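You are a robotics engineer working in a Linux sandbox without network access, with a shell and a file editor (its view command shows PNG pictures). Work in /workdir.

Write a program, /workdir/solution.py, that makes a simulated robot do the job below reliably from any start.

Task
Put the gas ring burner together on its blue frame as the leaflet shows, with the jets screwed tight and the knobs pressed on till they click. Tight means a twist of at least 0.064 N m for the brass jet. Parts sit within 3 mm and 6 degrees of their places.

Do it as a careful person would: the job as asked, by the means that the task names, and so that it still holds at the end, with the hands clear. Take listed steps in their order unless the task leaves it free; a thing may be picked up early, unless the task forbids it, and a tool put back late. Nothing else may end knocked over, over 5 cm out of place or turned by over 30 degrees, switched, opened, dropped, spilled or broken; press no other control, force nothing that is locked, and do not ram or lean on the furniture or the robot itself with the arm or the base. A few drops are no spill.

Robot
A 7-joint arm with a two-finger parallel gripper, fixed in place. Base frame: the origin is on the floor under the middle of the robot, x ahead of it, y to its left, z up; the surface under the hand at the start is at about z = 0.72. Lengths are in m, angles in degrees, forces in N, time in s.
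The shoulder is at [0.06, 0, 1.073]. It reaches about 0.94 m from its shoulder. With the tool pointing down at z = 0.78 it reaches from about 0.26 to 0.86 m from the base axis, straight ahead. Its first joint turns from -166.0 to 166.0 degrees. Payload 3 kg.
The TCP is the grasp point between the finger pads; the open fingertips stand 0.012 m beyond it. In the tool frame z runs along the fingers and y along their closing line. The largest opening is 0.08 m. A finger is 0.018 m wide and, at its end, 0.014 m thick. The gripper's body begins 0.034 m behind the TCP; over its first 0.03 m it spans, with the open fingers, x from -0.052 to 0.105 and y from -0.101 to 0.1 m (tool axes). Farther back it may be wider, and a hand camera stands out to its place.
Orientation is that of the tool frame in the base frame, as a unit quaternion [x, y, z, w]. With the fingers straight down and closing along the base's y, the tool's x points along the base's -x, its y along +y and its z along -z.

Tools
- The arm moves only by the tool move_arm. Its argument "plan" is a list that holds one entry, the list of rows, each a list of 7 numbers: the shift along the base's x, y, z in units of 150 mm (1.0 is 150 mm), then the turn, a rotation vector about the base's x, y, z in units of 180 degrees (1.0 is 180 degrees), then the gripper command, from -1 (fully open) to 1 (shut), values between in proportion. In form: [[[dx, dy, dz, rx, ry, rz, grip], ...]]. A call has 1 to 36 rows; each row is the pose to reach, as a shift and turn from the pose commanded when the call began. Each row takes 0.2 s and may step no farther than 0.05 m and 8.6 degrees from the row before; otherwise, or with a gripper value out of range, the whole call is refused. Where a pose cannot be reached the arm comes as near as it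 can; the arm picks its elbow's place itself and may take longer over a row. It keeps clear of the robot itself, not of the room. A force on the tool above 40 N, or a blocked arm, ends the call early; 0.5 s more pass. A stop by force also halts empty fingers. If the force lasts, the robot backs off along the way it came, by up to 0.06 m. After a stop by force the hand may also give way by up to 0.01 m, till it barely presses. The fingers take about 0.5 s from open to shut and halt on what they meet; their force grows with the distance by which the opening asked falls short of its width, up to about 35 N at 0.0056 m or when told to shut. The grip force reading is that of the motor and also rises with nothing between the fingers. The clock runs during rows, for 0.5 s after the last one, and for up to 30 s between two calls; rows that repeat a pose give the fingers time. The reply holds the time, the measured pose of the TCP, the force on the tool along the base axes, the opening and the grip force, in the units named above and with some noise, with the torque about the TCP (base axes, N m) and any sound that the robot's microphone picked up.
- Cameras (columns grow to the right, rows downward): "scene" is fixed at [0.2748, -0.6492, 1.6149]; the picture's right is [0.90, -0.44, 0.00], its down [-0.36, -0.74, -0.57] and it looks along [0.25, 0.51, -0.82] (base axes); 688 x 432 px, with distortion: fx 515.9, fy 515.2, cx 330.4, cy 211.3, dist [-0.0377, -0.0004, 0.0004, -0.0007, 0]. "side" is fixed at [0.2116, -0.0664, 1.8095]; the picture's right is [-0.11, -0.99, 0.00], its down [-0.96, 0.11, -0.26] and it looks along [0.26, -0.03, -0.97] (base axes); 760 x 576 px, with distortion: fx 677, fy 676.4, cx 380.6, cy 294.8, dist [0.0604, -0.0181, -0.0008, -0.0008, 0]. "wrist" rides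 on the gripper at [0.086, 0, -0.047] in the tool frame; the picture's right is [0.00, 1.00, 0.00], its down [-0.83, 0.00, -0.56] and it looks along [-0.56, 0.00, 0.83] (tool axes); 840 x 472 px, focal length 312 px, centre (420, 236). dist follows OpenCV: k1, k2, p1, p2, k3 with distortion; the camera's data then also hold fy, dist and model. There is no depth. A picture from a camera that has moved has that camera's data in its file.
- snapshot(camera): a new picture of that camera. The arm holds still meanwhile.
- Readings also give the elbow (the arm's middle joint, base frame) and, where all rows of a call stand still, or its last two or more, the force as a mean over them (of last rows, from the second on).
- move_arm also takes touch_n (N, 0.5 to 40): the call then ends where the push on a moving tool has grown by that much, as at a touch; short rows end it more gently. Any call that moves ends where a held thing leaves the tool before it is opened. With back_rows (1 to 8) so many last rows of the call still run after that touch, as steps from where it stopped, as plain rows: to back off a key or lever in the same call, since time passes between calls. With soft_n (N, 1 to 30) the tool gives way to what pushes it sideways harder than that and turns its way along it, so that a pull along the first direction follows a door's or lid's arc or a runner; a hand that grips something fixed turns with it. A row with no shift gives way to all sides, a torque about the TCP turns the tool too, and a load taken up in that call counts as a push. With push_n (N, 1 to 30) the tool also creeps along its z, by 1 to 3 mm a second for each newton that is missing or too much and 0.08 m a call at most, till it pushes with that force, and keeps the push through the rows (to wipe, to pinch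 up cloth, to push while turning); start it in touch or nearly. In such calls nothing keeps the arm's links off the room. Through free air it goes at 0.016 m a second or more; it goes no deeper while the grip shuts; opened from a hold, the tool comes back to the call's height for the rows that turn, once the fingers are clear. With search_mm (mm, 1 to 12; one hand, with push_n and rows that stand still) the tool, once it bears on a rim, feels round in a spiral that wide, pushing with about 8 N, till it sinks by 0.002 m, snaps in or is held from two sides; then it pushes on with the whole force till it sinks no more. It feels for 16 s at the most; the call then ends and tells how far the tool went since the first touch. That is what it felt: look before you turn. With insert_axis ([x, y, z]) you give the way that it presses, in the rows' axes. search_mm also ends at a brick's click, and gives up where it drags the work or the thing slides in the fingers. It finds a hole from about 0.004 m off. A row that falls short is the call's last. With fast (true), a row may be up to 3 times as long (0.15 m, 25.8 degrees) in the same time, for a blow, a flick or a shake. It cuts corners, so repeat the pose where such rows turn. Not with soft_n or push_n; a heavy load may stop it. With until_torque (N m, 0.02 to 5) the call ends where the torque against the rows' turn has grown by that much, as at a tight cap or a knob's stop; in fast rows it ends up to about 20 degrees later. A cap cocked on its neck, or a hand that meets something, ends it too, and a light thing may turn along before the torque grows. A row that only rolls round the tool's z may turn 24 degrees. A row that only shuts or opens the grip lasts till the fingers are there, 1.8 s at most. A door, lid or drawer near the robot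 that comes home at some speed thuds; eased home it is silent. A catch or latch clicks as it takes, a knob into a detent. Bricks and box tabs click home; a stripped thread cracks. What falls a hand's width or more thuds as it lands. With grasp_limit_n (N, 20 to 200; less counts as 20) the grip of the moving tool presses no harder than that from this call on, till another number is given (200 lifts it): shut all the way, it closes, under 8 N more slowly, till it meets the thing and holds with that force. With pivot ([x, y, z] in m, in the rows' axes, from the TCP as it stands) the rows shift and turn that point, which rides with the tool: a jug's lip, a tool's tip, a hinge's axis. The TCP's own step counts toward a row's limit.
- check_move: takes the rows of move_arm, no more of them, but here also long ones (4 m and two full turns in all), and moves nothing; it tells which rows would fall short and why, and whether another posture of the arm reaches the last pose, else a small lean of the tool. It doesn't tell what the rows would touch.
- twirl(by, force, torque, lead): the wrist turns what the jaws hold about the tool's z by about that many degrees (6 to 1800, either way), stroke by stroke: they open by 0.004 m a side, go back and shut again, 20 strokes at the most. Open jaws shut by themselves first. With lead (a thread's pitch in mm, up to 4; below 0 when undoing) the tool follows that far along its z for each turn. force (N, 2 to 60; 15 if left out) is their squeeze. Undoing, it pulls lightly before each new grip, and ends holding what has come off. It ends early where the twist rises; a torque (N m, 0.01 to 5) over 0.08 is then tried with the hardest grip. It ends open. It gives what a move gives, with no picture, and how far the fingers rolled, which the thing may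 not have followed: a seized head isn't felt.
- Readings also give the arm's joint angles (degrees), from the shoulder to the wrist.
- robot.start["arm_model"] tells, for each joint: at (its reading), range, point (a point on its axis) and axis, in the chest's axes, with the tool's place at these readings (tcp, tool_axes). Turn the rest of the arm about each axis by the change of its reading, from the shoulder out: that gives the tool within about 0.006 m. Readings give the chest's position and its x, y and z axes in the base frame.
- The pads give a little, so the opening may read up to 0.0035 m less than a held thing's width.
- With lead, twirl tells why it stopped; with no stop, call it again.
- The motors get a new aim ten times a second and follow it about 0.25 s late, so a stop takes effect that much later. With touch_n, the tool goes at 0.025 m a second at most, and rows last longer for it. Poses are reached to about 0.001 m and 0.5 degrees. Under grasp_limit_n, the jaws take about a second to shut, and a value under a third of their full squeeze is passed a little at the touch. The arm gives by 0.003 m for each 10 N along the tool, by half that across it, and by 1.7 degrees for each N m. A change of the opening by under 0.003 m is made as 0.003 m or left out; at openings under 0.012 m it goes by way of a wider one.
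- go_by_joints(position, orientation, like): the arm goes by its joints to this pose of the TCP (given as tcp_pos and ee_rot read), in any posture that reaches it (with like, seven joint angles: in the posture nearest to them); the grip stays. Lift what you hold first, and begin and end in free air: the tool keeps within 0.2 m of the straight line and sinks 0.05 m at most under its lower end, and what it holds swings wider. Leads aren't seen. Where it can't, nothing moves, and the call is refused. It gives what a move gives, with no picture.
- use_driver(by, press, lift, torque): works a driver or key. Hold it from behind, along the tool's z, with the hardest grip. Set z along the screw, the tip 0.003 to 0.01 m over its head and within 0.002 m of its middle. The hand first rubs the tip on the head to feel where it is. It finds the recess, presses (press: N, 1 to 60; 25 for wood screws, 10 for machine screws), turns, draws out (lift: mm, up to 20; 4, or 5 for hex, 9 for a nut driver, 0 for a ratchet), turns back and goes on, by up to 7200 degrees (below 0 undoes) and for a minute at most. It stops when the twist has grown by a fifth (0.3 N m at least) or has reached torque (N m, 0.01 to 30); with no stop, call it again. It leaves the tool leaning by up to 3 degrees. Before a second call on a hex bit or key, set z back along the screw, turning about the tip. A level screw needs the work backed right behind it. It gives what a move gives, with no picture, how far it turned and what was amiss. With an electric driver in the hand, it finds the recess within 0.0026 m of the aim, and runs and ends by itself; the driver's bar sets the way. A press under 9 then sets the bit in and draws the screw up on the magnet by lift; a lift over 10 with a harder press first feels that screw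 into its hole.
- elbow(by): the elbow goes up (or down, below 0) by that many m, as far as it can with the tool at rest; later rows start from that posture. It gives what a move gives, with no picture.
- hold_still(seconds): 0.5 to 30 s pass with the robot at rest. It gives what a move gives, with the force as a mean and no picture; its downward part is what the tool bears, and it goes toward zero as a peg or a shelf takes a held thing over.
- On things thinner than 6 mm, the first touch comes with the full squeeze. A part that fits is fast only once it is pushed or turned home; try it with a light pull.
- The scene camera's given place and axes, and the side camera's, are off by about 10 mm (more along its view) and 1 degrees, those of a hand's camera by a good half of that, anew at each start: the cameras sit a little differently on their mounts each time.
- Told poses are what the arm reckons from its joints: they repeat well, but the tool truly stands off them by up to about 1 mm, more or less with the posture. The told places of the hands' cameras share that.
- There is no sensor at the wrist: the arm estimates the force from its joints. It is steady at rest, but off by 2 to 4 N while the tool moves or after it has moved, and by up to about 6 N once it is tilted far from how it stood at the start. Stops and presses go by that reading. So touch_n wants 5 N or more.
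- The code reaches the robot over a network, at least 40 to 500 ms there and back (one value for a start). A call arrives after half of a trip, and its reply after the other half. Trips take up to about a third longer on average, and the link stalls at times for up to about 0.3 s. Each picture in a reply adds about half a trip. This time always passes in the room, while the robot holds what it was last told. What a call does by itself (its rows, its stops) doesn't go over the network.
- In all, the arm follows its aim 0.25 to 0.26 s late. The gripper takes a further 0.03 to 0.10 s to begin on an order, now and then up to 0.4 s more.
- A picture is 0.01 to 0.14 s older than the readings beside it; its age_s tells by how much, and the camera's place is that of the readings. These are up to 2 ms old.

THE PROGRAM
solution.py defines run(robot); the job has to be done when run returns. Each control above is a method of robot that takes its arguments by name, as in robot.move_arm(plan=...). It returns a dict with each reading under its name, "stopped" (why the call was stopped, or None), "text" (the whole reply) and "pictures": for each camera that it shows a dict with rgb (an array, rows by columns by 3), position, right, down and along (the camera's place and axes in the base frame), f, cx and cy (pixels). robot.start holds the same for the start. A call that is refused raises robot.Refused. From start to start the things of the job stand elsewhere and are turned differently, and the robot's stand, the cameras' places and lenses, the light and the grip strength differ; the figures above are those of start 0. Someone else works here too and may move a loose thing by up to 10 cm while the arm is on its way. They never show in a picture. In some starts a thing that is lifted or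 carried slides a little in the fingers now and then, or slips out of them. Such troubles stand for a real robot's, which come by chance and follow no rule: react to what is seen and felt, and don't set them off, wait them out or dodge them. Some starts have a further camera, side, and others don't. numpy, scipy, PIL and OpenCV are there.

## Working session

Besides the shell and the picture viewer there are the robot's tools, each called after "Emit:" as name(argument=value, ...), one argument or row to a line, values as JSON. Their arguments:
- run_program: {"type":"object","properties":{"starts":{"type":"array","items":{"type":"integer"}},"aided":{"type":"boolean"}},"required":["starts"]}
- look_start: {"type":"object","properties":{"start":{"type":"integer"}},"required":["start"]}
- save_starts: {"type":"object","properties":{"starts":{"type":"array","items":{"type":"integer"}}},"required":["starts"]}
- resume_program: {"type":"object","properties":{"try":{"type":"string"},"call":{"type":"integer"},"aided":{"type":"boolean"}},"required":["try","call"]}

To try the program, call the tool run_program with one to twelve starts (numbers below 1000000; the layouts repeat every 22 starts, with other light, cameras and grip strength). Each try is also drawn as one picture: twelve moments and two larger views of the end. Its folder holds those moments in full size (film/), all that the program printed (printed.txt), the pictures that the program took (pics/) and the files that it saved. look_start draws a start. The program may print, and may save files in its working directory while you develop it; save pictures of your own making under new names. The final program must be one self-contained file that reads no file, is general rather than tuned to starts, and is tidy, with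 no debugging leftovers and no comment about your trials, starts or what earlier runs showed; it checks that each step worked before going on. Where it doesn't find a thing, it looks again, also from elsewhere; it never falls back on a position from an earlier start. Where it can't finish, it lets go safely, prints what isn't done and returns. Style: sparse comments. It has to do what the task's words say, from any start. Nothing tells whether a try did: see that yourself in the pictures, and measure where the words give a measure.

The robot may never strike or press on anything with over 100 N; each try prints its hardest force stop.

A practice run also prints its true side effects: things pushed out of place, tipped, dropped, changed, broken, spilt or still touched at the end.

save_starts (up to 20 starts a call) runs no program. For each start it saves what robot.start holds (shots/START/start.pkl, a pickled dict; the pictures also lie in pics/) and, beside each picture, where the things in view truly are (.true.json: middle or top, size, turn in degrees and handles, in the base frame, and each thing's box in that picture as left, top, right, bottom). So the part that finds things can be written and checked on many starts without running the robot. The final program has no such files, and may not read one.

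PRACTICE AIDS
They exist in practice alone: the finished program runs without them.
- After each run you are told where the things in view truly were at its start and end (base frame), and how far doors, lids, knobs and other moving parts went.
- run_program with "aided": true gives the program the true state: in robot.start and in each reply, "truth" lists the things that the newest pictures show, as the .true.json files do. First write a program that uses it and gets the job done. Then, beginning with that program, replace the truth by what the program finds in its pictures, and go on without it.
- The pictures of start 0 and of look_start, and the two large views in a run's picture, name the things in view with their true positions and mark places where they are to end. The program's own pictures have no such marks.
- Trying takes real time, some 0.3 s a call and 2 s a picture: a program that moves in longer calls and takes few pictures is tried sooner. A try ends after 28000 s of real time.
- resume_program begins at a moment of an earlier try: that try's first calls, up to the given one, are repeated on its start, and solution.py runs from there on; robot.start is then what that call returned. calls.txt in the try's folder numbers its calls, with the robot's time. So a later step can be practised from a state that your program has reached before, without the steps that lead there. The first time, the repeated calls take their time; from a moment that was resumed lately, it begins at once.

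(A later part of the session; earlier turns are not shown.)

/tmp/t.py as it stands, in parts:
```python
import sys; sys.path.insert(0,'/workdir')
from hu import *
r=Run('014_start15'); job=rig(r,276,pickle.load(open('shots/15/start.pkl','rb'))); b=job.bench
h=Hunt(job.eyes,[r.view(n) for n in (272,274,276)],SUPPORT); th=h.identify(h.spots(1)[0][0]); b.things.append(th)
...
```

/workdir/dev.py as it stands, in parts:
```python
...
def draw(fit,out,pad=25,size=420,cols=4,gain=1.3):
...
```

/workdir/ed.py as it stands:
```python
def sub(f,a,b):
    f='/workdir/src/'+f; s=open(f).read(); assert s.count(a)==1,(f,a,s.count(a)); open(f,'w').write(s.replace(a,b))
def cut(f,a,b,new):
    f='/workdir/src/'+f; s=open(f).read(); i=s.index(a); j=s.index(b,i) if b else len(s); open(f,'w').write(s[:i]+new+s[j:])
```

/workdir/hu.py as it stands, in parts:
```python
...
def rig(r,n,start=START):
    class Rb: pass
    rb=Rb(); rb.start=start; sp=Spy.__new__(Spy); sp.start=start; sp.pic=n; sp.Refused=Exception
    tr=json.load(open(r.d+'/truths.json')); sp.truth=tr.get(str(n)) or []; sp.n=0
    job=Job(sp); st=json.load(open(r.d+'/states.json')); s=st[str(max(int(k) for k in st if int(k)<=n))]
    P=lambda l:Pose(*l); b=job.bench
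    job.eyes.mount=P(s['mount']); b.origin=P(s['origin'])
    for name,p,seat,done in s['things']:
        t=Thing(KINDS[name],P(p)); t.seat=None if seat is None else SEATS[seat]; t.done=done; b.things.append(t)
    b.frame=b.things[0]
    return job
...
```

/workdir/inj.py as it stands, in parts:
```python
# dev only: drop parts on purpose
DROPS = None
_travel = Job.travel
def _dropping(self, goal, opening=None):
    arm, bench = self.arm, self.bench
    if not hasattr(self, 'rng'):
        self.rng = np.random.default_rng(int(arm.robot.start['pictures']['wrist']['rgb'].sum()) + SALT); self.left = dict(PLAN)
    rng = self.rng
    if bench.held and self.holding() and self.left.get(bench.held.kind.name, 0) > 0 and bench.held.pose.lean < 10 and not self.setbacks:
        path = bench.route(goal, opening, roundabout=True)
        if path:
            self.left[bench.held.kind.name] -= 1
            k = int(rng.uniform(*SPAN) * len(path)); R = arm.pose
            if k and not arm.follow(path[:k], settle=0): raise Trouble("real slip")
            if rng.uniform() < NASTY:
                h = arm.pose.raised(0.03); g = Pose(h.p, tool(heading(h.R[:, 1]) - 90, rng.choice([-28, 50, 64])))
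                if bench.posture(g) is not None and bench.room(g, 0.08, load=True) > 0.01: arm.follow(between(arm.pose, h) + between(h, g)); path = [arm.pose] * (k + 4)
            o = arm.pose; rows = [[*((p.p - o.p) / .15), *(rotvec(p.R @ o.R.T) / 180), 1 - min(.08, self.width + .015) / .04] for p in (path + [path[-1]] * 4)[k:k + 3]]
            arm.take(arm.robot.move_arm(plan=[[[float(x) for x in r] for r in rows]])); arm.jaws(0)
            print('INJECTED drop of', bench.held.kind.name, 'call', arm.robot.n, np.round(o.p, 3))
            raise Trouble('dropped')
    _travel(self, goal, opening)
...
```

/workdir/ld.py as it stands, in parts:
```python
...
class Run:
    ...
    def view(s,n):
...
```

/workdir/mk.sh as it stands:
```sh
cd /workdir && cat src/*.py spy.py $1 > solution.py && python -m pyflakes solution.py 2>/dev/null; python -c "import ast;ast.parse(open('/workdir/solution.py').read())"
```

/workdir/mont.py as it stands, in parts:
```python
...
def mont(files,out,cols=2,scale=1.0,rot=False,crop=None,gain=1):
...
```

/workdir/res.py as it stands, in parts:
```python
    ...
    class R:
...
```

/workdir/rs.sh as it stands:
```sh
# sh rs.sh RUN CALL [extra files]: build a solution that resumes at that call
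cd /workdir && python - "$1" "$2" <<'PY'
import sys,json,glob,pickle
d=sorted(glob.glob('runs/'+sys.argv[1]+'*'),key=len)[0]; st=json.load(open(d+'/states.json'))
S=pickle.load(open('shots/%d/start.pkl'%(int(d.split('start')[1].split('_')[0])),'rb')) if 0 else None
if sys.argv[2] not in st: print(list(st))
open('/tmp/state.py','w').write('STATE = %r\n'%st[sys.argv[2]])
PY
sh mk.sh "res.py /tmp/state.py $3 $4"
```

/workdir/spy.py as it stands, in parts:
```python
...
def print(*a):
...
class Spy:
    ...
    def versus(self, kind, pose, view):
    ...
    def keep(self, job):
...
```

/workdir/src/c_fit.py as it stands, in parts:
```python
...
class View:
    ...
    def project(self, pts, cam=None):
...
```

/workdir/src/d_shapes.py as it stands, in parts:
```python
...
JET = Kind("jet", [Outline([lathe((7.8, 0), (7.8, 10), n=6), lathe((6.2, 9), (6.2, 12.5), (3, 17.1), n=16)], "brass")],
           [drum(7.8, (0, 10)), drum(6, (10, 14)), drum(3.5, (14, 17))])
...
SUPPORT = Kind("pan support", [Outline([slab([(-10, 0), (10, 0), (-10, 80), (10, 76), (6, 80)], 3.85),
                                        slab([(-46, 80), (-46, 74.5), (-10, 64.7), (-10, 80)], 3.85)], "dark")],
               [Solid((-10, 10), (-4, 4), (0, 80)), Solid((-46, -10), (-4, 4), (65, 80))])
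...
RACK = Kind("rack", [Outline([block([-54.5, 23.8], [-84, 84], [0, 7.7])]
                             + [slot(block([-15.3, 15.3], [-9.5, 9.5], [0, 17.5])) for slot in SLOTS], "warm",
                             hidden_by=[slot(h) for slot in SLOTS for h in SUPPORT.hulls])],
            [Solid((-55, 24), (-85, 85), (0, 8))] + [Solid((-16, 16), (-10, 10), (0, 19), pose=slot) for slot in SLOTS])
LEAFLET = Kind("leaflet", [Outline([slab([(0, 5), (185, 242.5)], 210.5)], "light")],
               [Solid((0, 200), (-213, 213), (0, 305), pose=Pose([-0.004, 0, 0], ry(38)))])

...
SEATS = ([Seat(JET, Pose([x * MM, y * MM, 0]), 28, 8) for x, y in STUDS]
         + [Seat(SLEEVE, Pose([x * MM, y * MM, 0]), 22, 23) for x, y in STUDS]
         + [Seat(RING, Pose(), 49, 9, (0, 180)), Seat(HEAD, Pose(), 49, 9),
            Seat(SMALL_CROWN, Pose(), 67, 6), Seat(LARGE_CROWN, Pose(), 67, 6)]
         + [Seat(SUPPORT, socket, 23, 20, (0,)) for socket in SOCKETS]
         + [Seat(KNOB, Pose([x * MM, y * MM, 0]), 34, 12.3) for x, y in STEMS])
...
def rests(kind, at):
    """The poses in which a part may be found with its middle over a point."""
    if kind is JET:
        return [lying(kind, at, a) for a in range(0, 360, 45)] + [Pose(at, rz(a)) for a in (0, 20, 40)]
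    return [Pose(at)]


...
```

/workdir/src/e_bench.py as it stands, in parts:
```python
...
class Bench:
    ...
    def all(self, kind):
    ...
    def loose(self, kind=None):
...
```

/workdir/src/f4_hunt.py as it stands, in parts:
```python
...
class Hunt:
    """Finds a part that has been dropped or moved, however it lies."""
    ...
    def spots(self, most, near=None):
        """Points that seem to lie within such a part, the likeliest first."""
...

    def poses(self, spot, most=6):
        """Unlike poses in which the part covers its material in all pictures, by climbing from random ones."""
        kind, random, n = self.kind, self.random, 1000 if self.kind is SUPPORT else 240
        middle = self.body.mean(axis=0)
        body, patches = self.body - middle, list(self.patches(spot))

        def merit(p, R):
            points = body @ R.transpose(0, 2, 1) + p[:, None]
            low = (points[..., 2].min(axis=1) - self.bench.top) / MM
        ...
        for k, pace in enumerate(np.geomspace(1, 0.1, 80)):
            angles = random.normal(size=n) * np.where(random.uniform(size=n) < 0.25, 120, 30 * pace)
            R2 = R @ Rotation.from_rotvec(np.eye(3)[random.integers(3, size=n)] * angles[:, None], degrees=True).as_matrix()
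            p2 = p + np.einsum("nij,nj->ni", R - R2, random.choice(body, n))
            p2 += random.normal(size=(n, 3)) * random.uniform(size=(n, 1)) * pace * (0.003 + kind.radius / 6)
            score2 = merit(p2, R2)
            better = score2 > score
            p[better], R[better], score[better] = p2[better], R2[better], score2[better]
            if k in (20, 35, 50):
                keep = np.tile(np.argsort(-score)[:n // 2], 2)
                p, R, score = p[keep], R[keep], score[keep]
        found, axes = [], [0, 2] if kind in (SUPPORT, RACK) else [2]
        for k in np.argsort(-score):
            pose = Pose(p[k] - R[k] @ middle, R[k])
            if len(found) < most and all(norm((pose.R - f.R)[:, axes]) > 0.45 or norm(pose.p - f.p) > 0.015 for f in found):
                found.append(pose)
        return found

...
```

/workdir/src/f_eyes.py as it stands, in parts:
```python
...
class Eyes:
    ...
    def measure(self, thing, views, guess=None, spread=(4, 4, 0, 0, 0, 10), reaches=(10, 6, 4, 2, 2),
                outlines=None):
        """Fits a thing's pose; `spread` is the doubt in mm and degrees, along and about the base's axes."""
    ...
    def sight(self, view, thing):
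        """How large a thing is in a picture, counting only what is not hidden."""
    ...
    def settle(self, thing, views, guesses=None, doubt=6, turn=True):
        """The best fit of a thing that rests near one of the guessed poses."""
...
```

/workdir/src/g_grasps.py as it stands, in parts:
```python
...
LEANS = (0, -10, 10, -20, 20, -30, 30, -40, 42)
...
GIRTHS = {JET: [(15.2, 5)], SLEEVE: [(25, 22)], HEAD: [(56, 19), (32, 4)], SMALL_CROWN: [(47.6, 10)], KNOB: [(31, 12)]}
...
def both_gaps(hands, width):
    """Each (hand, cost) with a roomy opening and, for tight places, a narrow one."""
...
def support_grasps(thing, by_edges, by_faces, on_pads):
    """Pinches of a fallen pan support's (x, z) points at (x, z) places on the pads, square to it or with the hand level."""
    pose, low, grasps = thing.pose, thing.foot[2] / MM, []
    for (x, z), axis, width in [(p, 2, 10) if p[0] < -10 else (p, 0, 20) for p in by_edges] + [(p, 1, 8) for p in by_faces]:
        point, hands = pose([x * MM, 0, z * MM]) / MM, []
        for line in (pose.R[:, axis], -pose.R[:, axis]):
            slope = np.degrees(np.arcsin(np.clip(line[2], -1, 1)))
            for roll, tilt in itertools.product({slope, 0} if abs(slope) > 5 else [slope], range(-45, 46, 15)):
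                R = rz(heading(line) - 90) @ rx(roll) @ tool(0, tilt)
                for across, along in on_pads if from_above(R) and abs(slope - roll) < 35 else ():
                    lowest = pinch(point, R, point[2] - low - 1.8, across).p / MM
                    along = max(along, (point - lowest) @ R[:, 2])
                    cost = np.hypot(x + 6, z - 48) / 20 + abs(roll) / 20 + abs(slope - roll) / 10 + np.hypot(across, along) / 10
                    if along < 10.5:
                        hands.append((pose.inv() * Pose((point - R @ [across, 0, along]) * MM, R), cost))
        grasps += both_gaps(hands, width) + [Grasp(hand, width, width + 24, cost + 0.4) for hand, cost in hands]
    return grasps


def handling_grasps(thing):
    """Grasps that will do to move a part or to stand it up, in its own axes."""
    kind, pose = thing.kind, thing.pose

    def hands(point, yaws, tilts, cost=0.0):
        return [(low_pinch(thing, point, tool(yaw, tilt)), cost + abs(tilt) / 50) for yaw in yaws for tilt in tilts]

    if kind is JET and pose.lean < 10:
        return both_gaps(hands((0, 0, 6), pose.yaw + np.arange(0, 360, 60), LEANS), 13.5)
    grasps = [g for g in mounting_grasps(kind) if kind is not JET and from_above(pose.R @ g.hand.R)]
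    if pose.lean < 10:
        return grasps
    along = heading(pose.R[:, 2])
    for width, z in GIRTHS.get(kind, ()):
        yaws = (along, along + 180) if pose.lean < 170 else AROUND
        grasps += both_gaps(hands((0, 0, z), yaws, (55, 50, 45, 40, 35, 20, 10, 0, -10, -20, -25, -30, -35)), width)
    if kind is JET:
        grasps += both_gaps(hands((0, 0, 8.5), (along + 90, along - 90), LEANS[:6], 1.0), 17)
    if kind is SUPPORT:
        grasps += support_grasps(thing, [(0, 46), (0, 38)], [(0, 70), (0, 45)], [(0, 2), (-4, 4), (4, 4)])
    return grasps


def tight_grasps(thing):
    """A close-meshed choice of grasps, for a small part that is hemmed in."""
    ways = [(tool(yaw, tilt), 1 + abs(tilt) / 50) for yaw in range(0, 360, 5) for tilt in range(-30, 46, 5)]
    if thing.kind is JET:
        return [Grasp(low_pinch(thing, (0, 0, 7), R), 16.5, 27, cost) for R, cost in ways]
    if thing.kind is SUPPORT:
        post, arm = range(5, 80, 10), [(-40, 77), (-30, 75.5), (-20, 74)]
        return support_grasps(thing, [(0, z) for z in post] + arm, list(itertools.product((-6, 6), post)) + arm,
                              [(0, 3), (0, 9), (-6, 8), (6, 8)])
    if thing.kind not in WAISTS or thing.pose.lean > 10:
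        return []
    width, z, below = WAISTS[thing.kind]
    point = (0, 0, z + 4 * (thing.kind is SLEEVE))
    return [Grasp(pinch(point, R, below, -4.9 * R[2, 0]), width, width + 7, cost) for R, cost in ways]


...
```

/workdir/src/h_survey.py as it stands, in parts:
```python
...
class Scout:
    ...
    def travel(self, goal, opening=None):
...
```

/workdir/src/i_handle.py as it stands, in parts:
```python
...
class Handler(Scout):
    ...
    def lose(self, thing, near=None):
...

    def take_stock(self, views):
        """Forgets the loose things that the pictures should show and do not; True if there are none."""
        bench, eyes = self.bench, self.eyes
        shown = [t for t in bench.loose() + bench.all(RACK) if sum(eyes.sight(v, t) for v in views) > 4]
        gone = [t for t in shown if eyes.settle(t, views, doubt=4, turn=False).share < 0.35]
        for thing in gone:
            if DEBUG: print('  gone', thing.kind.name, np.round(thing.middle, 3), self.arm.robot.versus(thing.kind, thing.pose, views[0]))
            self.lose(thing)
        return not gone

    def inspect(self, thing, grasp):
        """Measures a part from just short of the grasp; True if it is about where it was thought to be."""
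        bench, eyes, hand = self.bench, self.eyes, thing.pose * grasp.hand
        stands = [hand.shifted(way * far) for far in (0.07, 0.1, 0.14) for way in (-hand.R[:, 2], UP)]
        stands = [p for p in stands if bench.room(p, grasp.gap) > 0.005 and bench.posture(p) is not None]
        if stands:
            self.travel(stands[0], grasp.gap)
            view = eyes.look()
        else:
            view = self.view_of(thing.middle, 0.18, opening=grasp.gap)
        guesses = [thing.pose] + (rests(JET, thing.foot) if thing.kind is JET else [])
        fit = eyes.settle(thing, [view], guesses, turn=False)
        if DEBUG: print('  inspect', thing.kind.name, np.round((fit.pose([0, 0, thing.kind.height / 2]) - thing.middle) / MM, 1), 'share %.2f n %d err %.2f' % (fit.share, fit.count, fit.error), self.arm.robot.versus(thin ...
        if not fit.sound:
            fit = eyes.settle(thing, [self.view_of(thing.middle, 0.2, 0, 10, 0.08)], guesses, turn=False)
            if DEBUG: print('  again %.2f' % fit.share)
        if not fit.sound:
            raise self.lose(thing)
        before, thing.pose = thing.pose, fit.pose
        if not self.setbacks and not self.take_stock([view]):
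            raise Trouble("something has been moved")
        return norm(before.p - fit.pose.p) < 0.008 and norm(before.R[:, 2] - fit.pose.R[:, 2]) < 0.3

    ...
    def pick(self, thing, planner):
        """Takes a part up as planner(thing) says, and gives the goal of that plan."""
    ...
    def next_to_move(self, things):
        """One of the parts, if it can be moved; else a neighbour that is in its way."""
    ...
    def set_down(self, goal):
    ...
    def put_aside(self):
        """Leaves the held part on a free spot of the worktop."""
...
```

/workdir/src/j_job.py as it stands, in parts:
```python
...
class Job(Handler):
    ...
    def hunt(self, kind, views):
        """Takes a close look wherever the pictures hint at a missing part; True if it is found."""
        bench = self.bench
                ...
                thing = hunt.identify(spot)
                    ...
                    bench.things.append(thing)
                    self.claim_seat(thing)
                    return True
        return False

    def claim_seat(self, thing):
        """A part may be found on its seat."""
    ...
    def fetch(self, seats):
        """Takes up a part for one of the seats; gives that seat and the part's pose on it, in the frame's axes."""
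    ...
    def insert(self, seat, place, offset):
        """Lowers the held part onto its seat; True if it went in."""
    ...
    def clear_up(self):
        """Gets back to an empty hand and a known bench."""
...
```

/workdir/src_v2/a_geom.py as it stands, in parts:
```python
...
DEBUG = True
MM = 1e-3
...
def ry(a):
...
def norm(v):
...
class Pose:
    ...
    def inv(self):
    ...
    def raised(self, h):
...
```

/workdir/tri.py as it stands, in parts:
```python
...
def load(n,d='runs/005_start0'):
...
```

```bash
cd /workdir && cat > /tmp/e.py <<'EOF'
import sys; sys.path.insert(0,'/workdir')
from ed import *
sub('g_grasps.py','[(0, 2), (-4, 4), (4, 4)])','[(0, 2), (-8, 6), (8, 6)])')
sub('g_grasps.py','[(0, 3), (0, 9), (-6, 8), (6, 8)]','[(0, 3), (0, 9), (-8, 8), (8, 8)]')
sub('f4_hunt.py','if k in (20, 35, 50):','if k in (30, 55):')
sub('f4_hunt.py','> 0.45 or norm(pose.p - f.p) > 0.015 for','> 0.7 or norm(pose.p - f.p) > 0.03 for')
sub('f4_hunt.py','''    def poses(self, spot, most=6):''','''    def poses(self, spot):''')
sub('f4_hunt.py','found, axes = [], [0, 2] if kind in (SUPPORT, RACK) else [2]','found, (axes, most) = [], ([0, 2], 12) if kind in (SUPPORT, RACK) else ([2], 5)')
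EOF
python /tmp/e.py; cat > /tmp/t2.py <<'EOF'
import sys; sys.path.insert(0,'/workdir')
from hu import *
r=Run('014_start15'); job=rig(r,276,pickle.load(open('shots/15/start.pkl','rb'))); b=job.bench
T=np.array([.785,-.095,.73])
for ns in ((174,176,178),(272,274,276),(196,198,200),(369,371,373)):
    t0=time.time(); vs=[r.view(n) for n in ns]; h=Hunt(job.eyes,vs,SUPPORT); sp=h.spots(1); o=[]
    for s in range(5):
        ps=h.poses(sp[0][0]); d=[norm(p([0,0,.04])-T)<.008 and abs(p.lean-90)<15 for p in ps]; o.append(d.index(True) if any(d) else None)
    print(o,time.time()-t0,[np.round((v.cam.p-T)/norm(v.cam.p-T),1) for v in vs])
EOF
OMP_NUM_THREADS=1 python /tmp/t2.py & OMP_NUM_THREADS=1 python /tmp/t.py; OMP_NUM_THREADS=1 python fl.py | grep supp; wait
```

```text
  hunted pan support [ 0.785 -0.095  0.73 ] low -0.1 lean 90 0.93/0.37 n 512 pic 276 TRUE [-0.2 -0.5 -0.3] tilt 90/90 yaw 0
   votes 2.29 buried 0.00
to leaflet -4.191894262903645 [[-0.6896  0.7111  0.137 ]
 [-0.0965  0.0972 -0.9906]
 [-0.7177 -0.6963  0.0016]]
[ 0.662 -0.036  0.747] 4 s 3912
  w 0.008 0.022 at [10.  0. 86.] tilt/roll [0. 0.] lean 0.0 3.961110832083044
[ 0.785 -0.095  0.73 ] 0 s 504
-2.9 0.01 [-17. -11.  74.] [-15.  -0.] [ -9.9606  55.9264   0.      86.0593  10.9629  24.0547 -27.3101]
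-3.2 0.01 [-20.  -9.  74.] [45.  0.] [ -21.006    64.7177    0.       83.0746  -66.5217  -21.7837 -136.4298]
-3.2 0.01 [-14. -10.  74.] [30.  0.] [ -6.3922  56.2105   0.      89.5148  54.483    8.6014 113.3633]
-3.2 0.01 [-17. -11.  74.] [-15.  -0.] [ -9.9606  55.9264   0.      86.0593  10.9629  24.0547 -27.3101]
-3.2 0.01 [-12.  -8.  74.] [45.  0.] [ -20.9271   64.7764    0.       85.0308  -61.9866  -22.624  -141.2578]
[0, 0, 1, 0, 0] 10.539409637451172 [array([-0.2,  0.6,  0.8]), array([-0.4,  0.1,  0.9]), array([-0.4, -0.4,  0.8])]
[0, 0, 0, 0, 0] 11.849917888641357 [array([-0.2,  0.6,  0.8]), array([-0.4,  0.1,  0.9]), array([-0.4, -0.5,  0.8])]
[0, 0, 0, 0, 0] 11.551536798477173 [array([-0.2,  0.6,  0.8]), array([-0.4,  0.2,  0.9]), array([-0.4, -0.4,  0.8])]
[0, 0, 9, 0, 0] 10.995915412902832 [array([-0.2,  0.6,  0.8]), array([-0.4,  0.1,  0.9]), array([-0.4, -0.5,  0.8])]
pan support [0.4  0.27] ['w20 45>-45 lean 0'] 1 s
pan support [ 0.5 -0.3] ['w20 45>-45 lean 0'] 0 s
pan support [0.72 0.36] ['w20 0>0 lean 90', 'w20 45>-45 lean 0'] 1 s
```

```bash
cd /workdir && cat > /tmp/e.py <<'EOF'
import sys; sys.path.insert(0,'/workdir')
from ed import *
sub('d_shapes.py','pose=Pose([-0.004, 0, 0], ry(38))','pose=Pose([-0.0032, 0, 0], ry(38))')
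sub('g_grasps.py','[(0, 3), (0, 9), (-8, 8), (8, 8)]','[(0, 3), (0, 9), (-8, 8), (8, 8), (0, 12.5), (-5, 12.5), (5, 12.5)]')
sub('g_grasps.py','if along < 10.5:','if along < 12.6:')
sub('g_grasps.py','''    if kind is JET:
        grasps += both_gaps(hands((0, 0, 8.5), (along + 90, along - 90), LEANS[:6], 1.0), 17)
''','''    if kind in GIRTHS and abs(pose.lean - 90) < 25:
        grasps += both_gaps(hands((0, 0, kind.height / MM / 2), (along + 90, along - 90), LEANS, 1.0), kind.height / MM)
''')
EOF
python /tmp/e.py; OMP_NUM_THREADS=1 python /tmp/t.py; grep -n "call 2[56]" runs/014_start15/log.txt; grep -E "^ *7(1[5-9]) " runs/014_start15/calls.txt
```

```text
  hunted pan support [ 0.785 -0.095  0.73 ] low -0.1 lean 90 0.93/0.37 n 512 pic 276 TRUE [-0.2 -0.5 -0.3] tilt 90/90 yaw 0
   votes 2.29 buried 0.00
to leaflet -3.561485660018265 [[-0.6896  0.7111  0.137 ]
 [-0.0965  0.0972 -0.9906]
 [-0.7177 -0.6963  0.0016]]
[ 0.662 -0.036  0.747] 6 s 7038
  w 0.008 0.015 at [15.  0. 85.] tilt/roll [0. 0.] lean 0.0 3.8141778473881827
[ 0.785 -0.095  0.73 ] 1 s 882
0.6 0.01 [-20. -12.  74.] [45.  0.] [ -21.0307   63.9408    0.       84.4753  -65.1539  -22.0519 -137.9283]
0.2 0.01 [-20. -12.  74.] [45.  0.] [ -21.0307   63.9408    0.       84.4753  -65.1539  -22.0519 -137.9283]
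0.2 0.01 [-19. -13.  74.] [30.  0.] None
0.1 0.01 [-25. -13.  76.] [45.  0.] [ -21.2569   64.2262    0.       82.378   -69.6223  -21.4652 -133.3191]
0.0 0.01 [-25. -12.  74.] [45.  0.] [ -21.0787   64.0896    0.       82.8407  -68.6175  -21.4907 -134.2396]
102:[1634 s, call 250] pan support
111:[1654 s, call 264] pan support
715 1651.6 s move_arm
716 1652.5 s move_arm
717 1654.5 s move_arm
718 1654.5 s snapshot
719 1657.1 s move_arm
```

```bash
cd /workdir && python - <<'EOF'
from ed import *
sub('d_shapes.py','pose=Pose([-0.0032, 0, 0], ry(38))','pose=Pose([-0.004, 0, 0], ry(38))')
EOF
cat > /tmp/t2.py <<'EOF'
import sys; sys.path.insert(0,'/workdir')
from hu import *
r=Run('014_start15'); job=rig(r,276,pickle.load(open('shots/15/start.pkl','rb'))); b=job.bench
L=b.all(LEAFLET)[0]; print(L.pose.p,L.pose.yaw)
vs=[r.view(n) for n in (272,274,276,266,268,270)]
f=job.eyes.measure(L,vs,None,(8,8,3,0,3,2),(10,6,4,2,2)); print(f.x,f.share,f.error); draw(f,'/workdir/v/m.png',size=420,cols=3)
EOF
python /tmp/t2.py
```

```text
[0.788  0.0362 0.7206] 1.4828943154593512
[ 0.0023 -0.002   0.0005  0.     -0.6968  1.0673] 0.8777777777777778 0.30343952633752025
```

View /workdir/v/m.png

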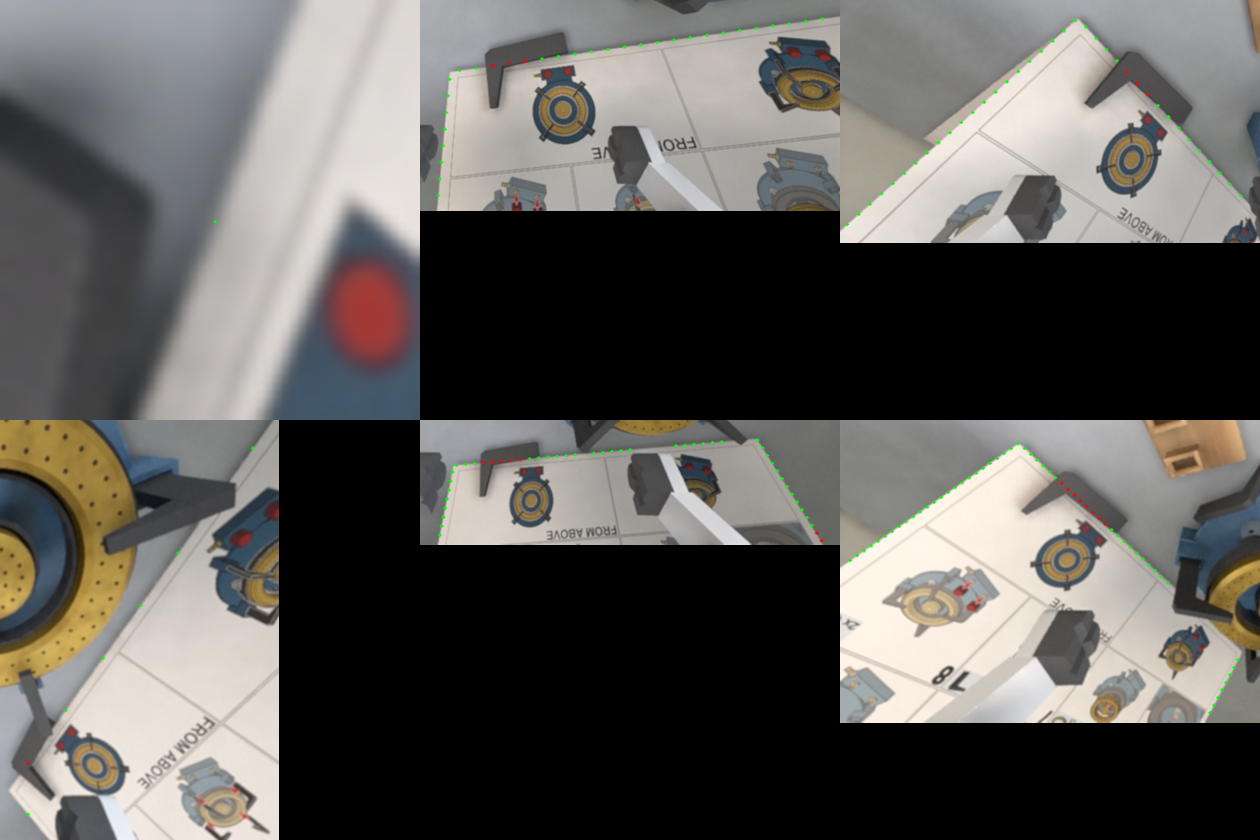

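```bash
cd /workdir && cat > /tmp/e.py <<'EOF'
import sys; sys.path.insert(0,'/workdir')
from ed import *
cut('i_handle.py','''    def take_stock''','''    def inspect''','''    def take_stock(self, views):
        """Forgets the loose things that the pictures should show and do not; True if there are none."""
        bench, eyes, all_there = self.bench, self.eyes, True
        for thing in bench.loose() + bench.all(RACK):
            if sum(eyes.sight(v, thing) for v in views) > 4:
                fit = eyes.settle(thing, views, doubt=4, turn=False)
                if fit.share < 0.35:
                    if DEBUG: print('  gone', thing.kind.name, np.round(thing.middle, 3), self.arm.robot.versus(thing.kind, thing.pose, views[0]))
                    self.lose(thing)
                    all_there = False
                elif fit.share > 0.8 and len(views) > 1:
                    thing.pose = fit.pose
        return all_there

''')
sub('j_job.py','''                    self.claim_seat(thing)
''','''                    self.claim_seat(thing)
                    self.eyes.track_leaflet(hunt.views)
                    self.take_stock(hunt.views)
''')
open('/workdir/src/f_eyes.py','a').write('''
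    def track_leaflet(self, views):
        leaflets = self.bench.all(LEAFLET)
        fit = self.measure(leaflets[0], views, None, (5, 5, 0, 0, 0, 1.5))
        if len(leaflets) == 1 and fit.share > 0.75 and fit.count > 100:
            leaflets[0].pose = fit.pose
''')
EOF
python /tmp/e.py; cat > /tmp/plan.py <<'EOF'
SALT, SPAN, NASTY = 0, (0.05, 0.6), 0.6
PLAN = {'knob': 4}
EOF
sh rs.sh 014 264 inj.py /tmp/plan.py
```

```text
(no output)
```

Emit:
resume_program(
  try="014_start15",
  call=718,
  aided=true,
)

```text
start 15: the program ran to its end; ended at 2930 s after 502 calls; force stops 0; side effects: none; picture: runs/015_start15/film.png
truly, at the start (base frame, m): air sleeve middle [0.801, -0.293, 0.738], turned 143.0 degrees; air sleeve middle [0.541, -0.231, 0.738], turned 144.0 degrees; air sleeve middle [0.784, -0.222, 0.738], turned 54.0 degrees; outer burner ring middle [0.409, 0.289, 0.732], turned 167.0 degrees; inner burner head middle [0.689, 0.227, 0.732], turned 68.0 degrees; large brass crown middle [0.721, 0.509, 0.728], turned 1.0 degrees; small brass crown middle [0.584, 0.308, 0.728], turned 172.0 degrees; pan support middle [0.652, -0.088, 0.768], turned -13.0 degrees; pan support middle [0.643, -0.131, 0.768], turned -13.0 degrees; pan support middle [0.633, -0.173, 0.768], turned -13.0 degrees; pan support middle [0.623, -0.216, 0.768], turned -13.0 degrees; brass jet middle [0.44, 0.05, 0.727], turned -128.0 degrees; brass jet middle [0.451, -0.037, 0.727], turned -143.0 degrees; brass jet middle [0.422, -0.153, 0.727], turned -42.0 degrees; red valve knob middle [0.634, 0.381, 0.731], turned -177.0 degrees; red valve knob middle [0.38, 0.504, 0.731], turned -95.0 degrees
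truly, at the end (base frame, m): 
Trying again: the pan support is not where it was
Trying again: the pan support does not go in
Trying again: the pan support is not where it was
Trying again: the pan support is not where it was
Trying again: the small crown is not where it was
Trying again: the inner head is not where it was
Trying again: the large crown is not where it was
Not finished: the outer ring is not where it was
```

```bash
cd /workdir && grep -v "votes" runs/015_start15/log.txt | cut -c1-170 | sed -n 4,64p
```

```text
[1657 s, call 0] pan support
  inspect pan support [ 0.3 -0.3  0. ] share 0.18 n 24 err 0.55 pic 2
  again 0.16
Trying again: the pan support is not where it was
  hint pan support [ 0.677 -0.173  0.724] 3.0
  hunted pan support [ 0.649 -0.121  0.724] low 0.0 lean 90 0.37/0.48 n 211 pic 16
  hunted pan support [ 0.644 -0.222  0.769] low 8.2 lean 0 0.73/0.45 n 416 pic 16
  hint pan support [ 0.677 -0.173  0.724] 3.0
  hunted pan support [ 0.662 -0.128  0.768] low 7.3 lean 15 0.50/0.54 n 275 pic 22
  hunted pan support [ 0.661 -0.13   0.768] low 6.5 lean 11 0.49/0.54 n 265 pic 22
  hint pan support [ 0.671 -0.092  0.748] 2.9
  hunted pan support [ 0.651 -0.161  0.764] low -2.1 lean 162 0.31/0.51 n 123 pic 28
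  hunted pan support [ 0.67  -0.094  0.769] low 7.8 lean 3 0.56/0.52 n 260 pic 28
  hint pan support [0.719 0.226 0.724] 4.8
  hunted pan support [0.701 0.222 0.757] low -4.4 lean 172 0.19/0.57 n 86 pic 44
  hunted pan support [0.648 0.335 0.75 ] low -0.2 lean 59 0.34/0.60 n 131 pic 44
  hint pan support [0.53  0.262 0.724] 3.0
  hunted pan support [0.637 0.321 0.758] low 11.6 lean 123 0.36/0.63 n 127 pic 50
  hunted pan support [0.522 0.259 0.767] low 6.4 lean 180 0.26/0.69 n 117 pic 50
  hint pan support [0.542 0.292 0.724] 4.9
  hunted pan support [0.629 0.343 0.749] low 4.5 lean 117 0.31/0.57 n 142 pic 67
  hunted pan support [0.52  0.269 0.761] low 0.0 lean 180 0.25/0.61 n 106 pic 67
  hint pan support [0.623 0.346 0.724] 4.0
  hunted pan support [0.641 0.32  0.769] low 3.8 lean 145 0.29/0.60 n 121 pic 74
  hunted pan support [0.648 0.323 0.757] low -0.8 lean 149 0.30/0.59 n 123 pic 74
  hint pan support [ 0.653 -0.179  0.748] 3.8
  hunted pan support [ 0.671 -0.145  0.735] low 10.1 lean 90 0.23/0.47 n 115 pic 91
  hunted pan support [ 0.653 -0.174  0.769] low 7.8 lean 8 0.74/0.45 n 310 pic 91
[1893 s, call 91] pan support
  inspect pan support [0.3 0.1 0. ] share 0.82 n 103 err 0.33 pic 93
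  close [ 0.5 -0.2  0. ] 0.73 128 sight 7.0 pic 95
  shut 8.2 of 8.0 tilt 0 roll -8 grip 38.6 off [0.7 0.1 0.2]
  held [-0.3 -0.   0. ] 0.74/0.30 [-0.3 -0.6 -0.7] 0.89/0.27 [-0.5 -0.5 -0.8] 0.89/0.22 pic 100
  frame [ 0.14  0.18 -0.05] 0.02/0.53 6 [ 3.51 -3.68  1.11] 0.23/0.68 66 FAR
  down 20.1 True [-1.4 -0.1 -0.4]
  ~103 ['the tool went since the first touch: [0.003, 0.0007, -0.0001]']
  search #103 F [-1.4, 1.8, 5.4] op 0.0082 ['mean force: [-1.44, 0.24, 6.64]', 'the tool went since the first touch: [0.003, 0.0007, -0.0001]']
  felt 19.8 [ 3.6  0.7 19.8]
  held [-0.1 -0.  -0.3] 0.86/0.26 [-0.1 -0.  -0.4] 0.86/0.23 [-0.2  0.  -0.5] 0.86/0.22 pic 106
  frame [ 0.18  0.12 -0.03] 0.03/0.60 11 [ 0.45 -2.12  1.02] 0.08/0.57 24 
  down 20.0 True [-1.9  0.1  1.6]
  ~109 ['the tool went since the first touch: [0.0029, 0.0001, -0.0001]']
  search #109 F [-2.8, 1.4, 5.6] op 0.0082 ['mean force: [-1.42, 0.49, 6.98]', 'the tool went since the first touch: [0.0029, 0.0001, -0.0001]']
  felt 19.8 [ 3.6  0.3 19.8]
Trying again: the pan support does not go in
  held [-0.3 -0.  -0.4] 1.00/0.22 [-0.2 -0.1 -0.4] 1.00/0.21 [-0.3 -0.1 -0.5] 1.00/0.20 pic 112
  frame [-0.25 -0.1   0.01] 0.03/0.61 32 [ 4.41 -9.35 -0.2 ] 0.95/0.39 910 FAR
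  placed pan support [-0.1  0.2 -0.3] 0.05 5 pic 119
Trying again: the pan support is not where it was
  hint pan support [0.563 0.229 0.724] 3.0
  hunted pan support [0.519 0.266 0.761] low 0.0 lean 180 0.25/0.70 n 106 pic 131
  hunted pan support [0.627 0.3   0.751] low 4.7 lean 82 0.31/0.58 n 135 pic 131
  hint pan support [0.656 0.295 0.724] 3.0
  hunted pan support [0.681 0.254 0.724] low 0.0 lean 90 0.18/0.67 n 96 pic 138
  hunted pan support [0.658 0.308 0.745] low -5.4 lean 59 0.32/0.63 n 138 pic 138
  hint pan support [0.716 0.229 0.724] 5.0
  hunted pan support [0.694 0.215 0.755] low 0.6 lean 122 0.19/0.56 n 102 pic 154
  hunted pan support [0.652 0.304 0.783] low 21.0 lean 163 0.30/0.59 n 134 pic 154
  hint pan support [0.602 0.217 0.724] 3.5
  hunted pan support [0.535 0.248 0.761] low 0.5 lean 160 0.29/0.55 n 128 pic 160
  hunted pan support [0.648 0.338 0.738] low 2.2 lean 100 0.31/0.56 n 120 pic 160
```

```bash
cd /workdir && python ld.py 015_start15 2 10 -f -c 2 -s 0.6; head -c 600 runs/015_start15/texts.txt
```

```text
#1 move_arm {'plan': 13}
   clock: 1669.8 | tcp_pos: [0.6288, -0.0435, 0.8512] | ee_rot: [-0.101, 0.995, -0.001, -0.001] | ft_force: [-1.4, 0.8, 0.3] | mean force: [-1.24, 0.89, 0.38] | moment: [0.03, -0.02, 0.0] | opening: 0.0148 | grip_force: 0.1 | joint angles: [0.5, 23.2, -4.8, 123.0, 3.1, 33.9, -18.0]
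#2 snapshot {'camera': 'wrist'}
   taken
#3 move_arm {'plan': 7}
   clock: 1671.9 | tcp_pos: [0.6549, -0.0355, 0.8671] | ee_rot: [0.031, 0.996, 0.003, -0.087] | ft_force: [-1.6, 0.6, -0.5] | mean force: [-1.46, 0.39, -0.29] | moment: [0.05, -0.16, -0.05] | opening: 0.0796 | grip_force: 0.1 |
```

View /workdir/v/m.png

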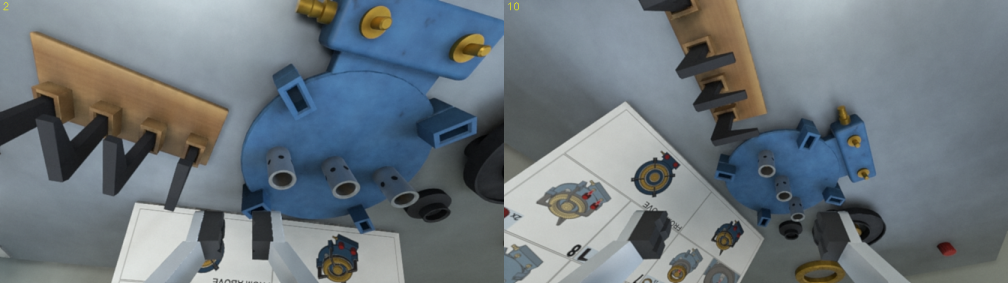

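```bash
cd /workdir && cat > tort.py <<'EOF'


# dev only: drop and recover, without mounting
def _assemble(self):
    K = {s.kind.name: s for s in SEATS}
    for name, n in PLAN.items():
        for _ in range(3 * n + 3):
            try:
                if self.setbacks: self.clear_up()
                print('[%.0f s, call %d] %s' % (self.arm.reply['clock'], self.arm.robot.n, name)); self.arm.robot.keep(self)
                b = self.bench; keep = b.loose(K[name].kind)
                fallen = [t for t in keep if t.pose.lean > 10]
                if fallen:
                    self.set_down(self.pick(self.next_to_move(fallen), self.moving_plan)); self.setbacks = 0; continue
                seat, place = self.fetch([K[name]]); self.setbacks = 0
                if getattr(self, 'left', PLAN)[name] == 0:
                    self.put_aside(); break
                b.held.pose = Pose()
                self.travel((b.frame.pose * place * b.in_hand.inv()).raised(seat.entry + 0.012))
            except (Trouble, self.arm.robot.Refused) as trouble:
                self.setbacks += 1; print('Trying again:', trouble)
                if self.setbacks > 3: break
Job.assemble = _assemble
EOF
sed -i 's/if bench.held and self.holding() and self.left/if bench.held and self.holding() and not (TORT and bench.held.pose.p.any()) and self.left/; s/^DROPS = None/TORT = False/' inj.py
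cat > /tmp/plan.py <<'EOF'
TORT = True
SALT, SPAN, NASTY = 0, (0.1, 0.6), 0.9
PLAN = {'knob': 5, 'small crown': 4, 'inner head': 2}
EOF
sh mk.sh "inj.py tort.py /tmp/plan.py"
cat > sm.sh <<'EOF'
# compact story of a run
for d in "$@"; do d=$(ls -d /workdir/runs/$d* | head -1); echo "== $d"; grep -E "^(INJ|Try|  hunted|  gone|MOVED|Not|The b)|shut.*tilt -?[1-9][0-9]" $d/log.txt | sed -E 's/ +/ /g; s/Trying again:/!/; s/ grip .*//; s/INJECTED drop of/DROP/; s/ hunted//; s/ n [0-9]+//' | grep -v '! dropped' | cut -c1-140; done
EOF
```

```text
(no output)
```

Emit:
run_program(
  starts=[0],
  aided=true,
)

```text
start 0: the program ran to its end; ended at 1298 s after 583 calls; force stops 0; side effects: none; picture: runs/016_start0/film.png
truly, at the start (base frame, m): air sleeve middle [0.399, -0.197, 0.738], turned 78.0 degrees; air sleeve middle [0.398, -0.26, 0.738], turned 118.0 degrees; air sleeve middle [0.409, -0.386, 0.738], turned 151.0 degrees; outer burner ring middle [0.579, 0.082, 0.732], turned -179.0 degrees; inner burner head middle [0.789, 0.17, 0.732], turned 80.0 degrees; large brass crown middle [0.623, 0.314, 0.728], turned -4.0 degrees; small brass crown middle [0.713, 0.121, 0.729], turned 93.0 degrees; pan support middle [0.661, -0.383, 0.768], turned -2.0 degrees; pan support middle [0.659, -0.426, 0.768], turned -2.0 degrees; pan support middle [0.658, -0.47, 0.768], turned -2.0 degrees; pan support middle [0.656, -0.514, 0.768], turned -2.0 degrees; brass jet middle [0.449, -0.218, 0.727], turned 34.0 degrees; brass jet middle [0.506, -0.321, 0.727], turned 35.0 degrees; brass jet middle [0.544, -0.485, 0.727], turned -120.0 degrees; red valve knob middle [0.456, 0.145, 0.731], turned -68.0 degrees; red valve knob middle [0.336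, 0.251, 0.731], turned -13.0 degrees
truly, at the end (base frame, m): air sleeve middle [0.399, -0.197, 0.738], turned 78.0 degrees; air sleeve middle [0.398, -0.26, 0.738], turned 118.0 degrees; air sleeve middle [0.409, -0.386, 0.738], turned 151.0 degrees; outer burner ring middle [0.58, 0.082, 0.732], turned -179.0 degrees; inner burner head middle [0.692, -0.056, 0.732], turned 41.0 degrees; large brass crown middle [0.623, 0.314, 0.728], turned -4.0 degrees; small brass crown middle [0.423, 0.27, 0.728], turned 174.0 degrees; pan support middle [0.661, -0.383, 0.768], turned -2.0 degrees; pan support middle [0.659, -0.426, 0.768], turned -2.0 degrees; pan support middle [0.658, -0.47, 0.768], turned -2.0 degrees; pan support middle [0.656, -0.514, 0.768], turned -2.0 degrees; brass jet middle [0.449, -0.218, 0.727], turned 34.0 degrees; brass jet middle [0.506, -0.321, 0.727], turned 35.0 degrees; brass jet middle [0.544, -0.485, 0.727], turned -120.0 degrees; red valve knob middle [0.312, -0.508, 0.731], turned 92.0 degrees; red valve knob middle [0.435, 0.124, 0.731], turned -104.0 degrees
INJECTED drop of knob call 29 [0.354 0.238 0.82 ]
Trying again: dropped
Trying again: the knob cannot be got at
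INJECTED drop of knob call 67 [0.362 0.23  0.821]
Trying again: dropped
INJECTED drop of knob call 104 [0.482 0.099 0.85 ]
Trying again: dropped
INJECTED drop of knob call 155 [0.452 0.246 0.821]
Trying again: dropped
Trying again: the knob cannot be got at
Trying again: the knob cannot be got at
INJECTED drop of knob call 210 [0.528 0.06  0.85 ]
Trying again: dropped
Trying again: the knob cannot be got at
Trying again: the knob cannot be got at
Trying again: the knob cannot be got at
INJECTED drop of small crown call 298 [0.711 0.033 0.784]
Trying again: dropped
INJECTED drop of small crown call 328 [ 0.689 -0.078  0.797]
Trying again: dropped
INJECTED drop of small crown call 375 [0.593 0.08  0.828]
Trying again: dropped
INJECTED drop of small crown call 406 [ 0.624 -0.027  0.836]
Trying again: dropped
INJECTED drop of inner head call 474 [0.775 0.083 0.82 ]
Trying again: dropped
INJECTED drop of inner head call 496 [ 0.734 -0.045  0.82 ]
Trying again: dropped
Trying again: the fingers did not get hold of the inner head
Trying again: the fingers did not get hold of the inner head
Trying again: the fingers did not get hold of the inner head
The burner is assembled.
```

```bash
cd /workdir && sh sm.sh 016
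```

```text
== /workdir/runs/016_start0
DROP knob call 29 [0.354 0.238 0.82 ]
 knob [0.343 0.244 0.73 ] low -2.7 lean 175 0.91/0.50 pic 41 TRUE [-1.2 0.2 1.5] tilt 0/175
! the knob cannot be got at
 knob [0.343 0.244 0.731] low -0.8 lean 4 0.92/0.56 pic 53 TRUE [-1. 0.4 -0.3] tilt 0/4
DROP knob call 67 [0.362 0.23 0.821]
 knob [0.373 0.208 0.736] low 0.0 lean 90 0.95/0.51 pic 79 TRUE [-1.4 0.6 0.2] tilt 90/90
 shut 30.5 of 31.0 tilt -30 roll 0
DROP knob call 104 [0.482 0.099 0.85 ]
 knob [0.518 0.119 0.754] low 17.5 lean 152 0.95/0.53 pic 116 TRUE [-0.4 0.2 0.4] tilt 154/152
 shut 31.3 of 31.0 tilt -10 roll 0
 shut 30.5 of 31.0 tilt -30 roll 0
DROP knob call 155 [0.452 0.246 0.821]
 knob [0.453 0.245 0.73 ] low -2.9 lean 173 0.89/0.55 pic 167 TRUE [-0.5 0.5 1.4] tilt 0/173
! the knob cannot be got at
 knob [0.453 0.246 0.729] low -3.2 lean 174 0.87/0.48 pic 179 TRUE [-0.5 0.3 1.8] tilt 0/174
! the knob cannot be got at
 knob [0.453 0.245 0.732] low -0.7 lean 5 0.88/0.55 pic 195 TRUE [-0.1 0.7 -0.7] tilt 0/5
DROP knob call 210 [0.528 0.06 0.85 ]
 knob [0.436 0.124 0.729] low -3.3 lean 173 0.91/0.46 pic 226 TRUE [-0.6 -0.1 1.8] tilt 0/173
! the knob cannot be got at
 knob [0.435 0.124 0.729] low -3.1 lean 173 0.89/0.50 pic 242 TRUE [-0.7 -0. 1.7] tilt 0/173
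! the knob cannot be got at
 knob [0.435 0.124 0.729] low -3.3 lean 173 0.90/0.51 pic 262 TRUE [-0.5 -0.1 1.8] tilt 0/173
! the knob cannot be got at
 knob [0.436 0.123 0.729] low -3.3 lean 173 0.88/0.49 pic 282 TRUE [-0.8 0. 1.8] tilt 0/173
DROP small crown call 298 [0.711 0.033 0.784]
 small crown [0.711 0.032 0.728] low 0.0 lean 0 0.99/0.38 pic 316 TRUE [-1.2 0.8 0.8] tilt 0/0
DROP small crown call 328 [ 0.689 -0.078 0.797]
 small crown [ 0.687 -0.075 0.741] low -0.9 lean 41 0.95/0.44 pic 346 TRUE [-0.7 0.5 0.1] tilt 41/41
DROP small crown call 375 [0.593 0.08 0.828]
 small crown [0.575 0.085 0.728] low 0.0 lean 0 0.96/0.45 pic 393 TRUE [-0.7 0.3 0.8] tilt 0/0
DROP small crown call 406 [ 0.624 -0.027 0.836]
 small crown [ 0.507 -0.018 0.728] low 0.0 lean 180 0.99/0.47 pic 422 TRUE [-0.5 0.8 0.8] tilt 0/180
 shut 47.0 of 47.6 tilt -25 roll 0
 shut 47.0 of 47.6 tilt 55 roll 0
DROP inner head call 474 [0.775 0.083 0.82 ]
 inner head [0.779 0.089 0.732] low 0.0 lean 0 1.00/0.32 pic 486 TRUE [-0.7 0.7 0. ] tilt 0/0
DROP inner head call 496 [ 0.734 -0.045 0.82 ]
 inner head [ 0.692 -0.057 0.746] low 14.1 lean 180 0.78/0.36 pic 509 TRUE [ -1. 0.2 -14. ] tilt 0/180
 shut 0.0 of 32.0 tilt -35 roll 0
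! the fingers did not get hold of the inner head
 shut 0.0 of 32.0 tilt -35 roll 0
! the fingers did not get hold of the inner head
 shut 0.0 of 32.0 tilt -35 roll 0
! the fingers did not get hold of the inner head
The burner is assembled.
```

```bash
cd /workdir && cat > cu.py <<'EOF'
"""close-ups by truth: python cu.py RUN name n..."""
from hu import *
r=Run(sys.argv[1]); tr=json.load(open(r.d+'/truths.json')); ims=[]
for a in sys.argv[2:]:
    if not a.isdigit(): name=a; continue
    n=int(a); v=r.view(n); T=[t for t in tr[a] if name in t['name']]
    t=min(T,key=lambda t:norm(v.project(np.array(t['centre']))-[420,280])); c=np.array(t['centre']); uv=v.project(c); R=int(max(t.get('size',[.03]))*.8*312/((c-v.cam.p)@v.cam.R[:,2]))+8
    im=cv2.getRectSubPix(cv2.imread(r.f[n]),(2*R,2*R),tuple(map(float,uv))); im=cv2.resize(im,(200,200),interpolation=cv2.INTER_CUBIC)
    cv2.putText(im,'%d t%d'%(n,t['tilt']),(2,14),0,.5,(0,255,255),1); ims.append(im)
mont(ims,'/workdir/v/m.png',6,1,gain=1.2)
EOF
python -c "
import json; print([k for k in json.load(open('runs/016_start0/hands.json')) if 70<int(k)<150 or 415<int(k)<470])"; python cu.py 016 knob 39 75 77 79 112 114 116 118 120 'small brass' 418 420 422 344 346 444 446 456 458 2>&1 | tail -3
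```

```text
['71', '73', '75', '77', '79', '81', '83', '90', '95', '97', '106', '108', '110', '112', '114', '116', '119', '122', '127', '133', '135', '140', '146', '149', '417', '420', '422', '425', '427', '433', '439', '443', '449', '454', '456', '461', '466', '468']
    p,q,op=s.h[n]; v=View(s.pic(n),opening=op)
           ~~~^^^
KeyError: 118
```

```bash
cd /workdir && python cu.py 016 knob 39 75 77 79 81 83 112 114 116 119 133 135 'small brass' 420 422 346 443 454 456 2>&1 | tail -3
```

```text
(no output)
```

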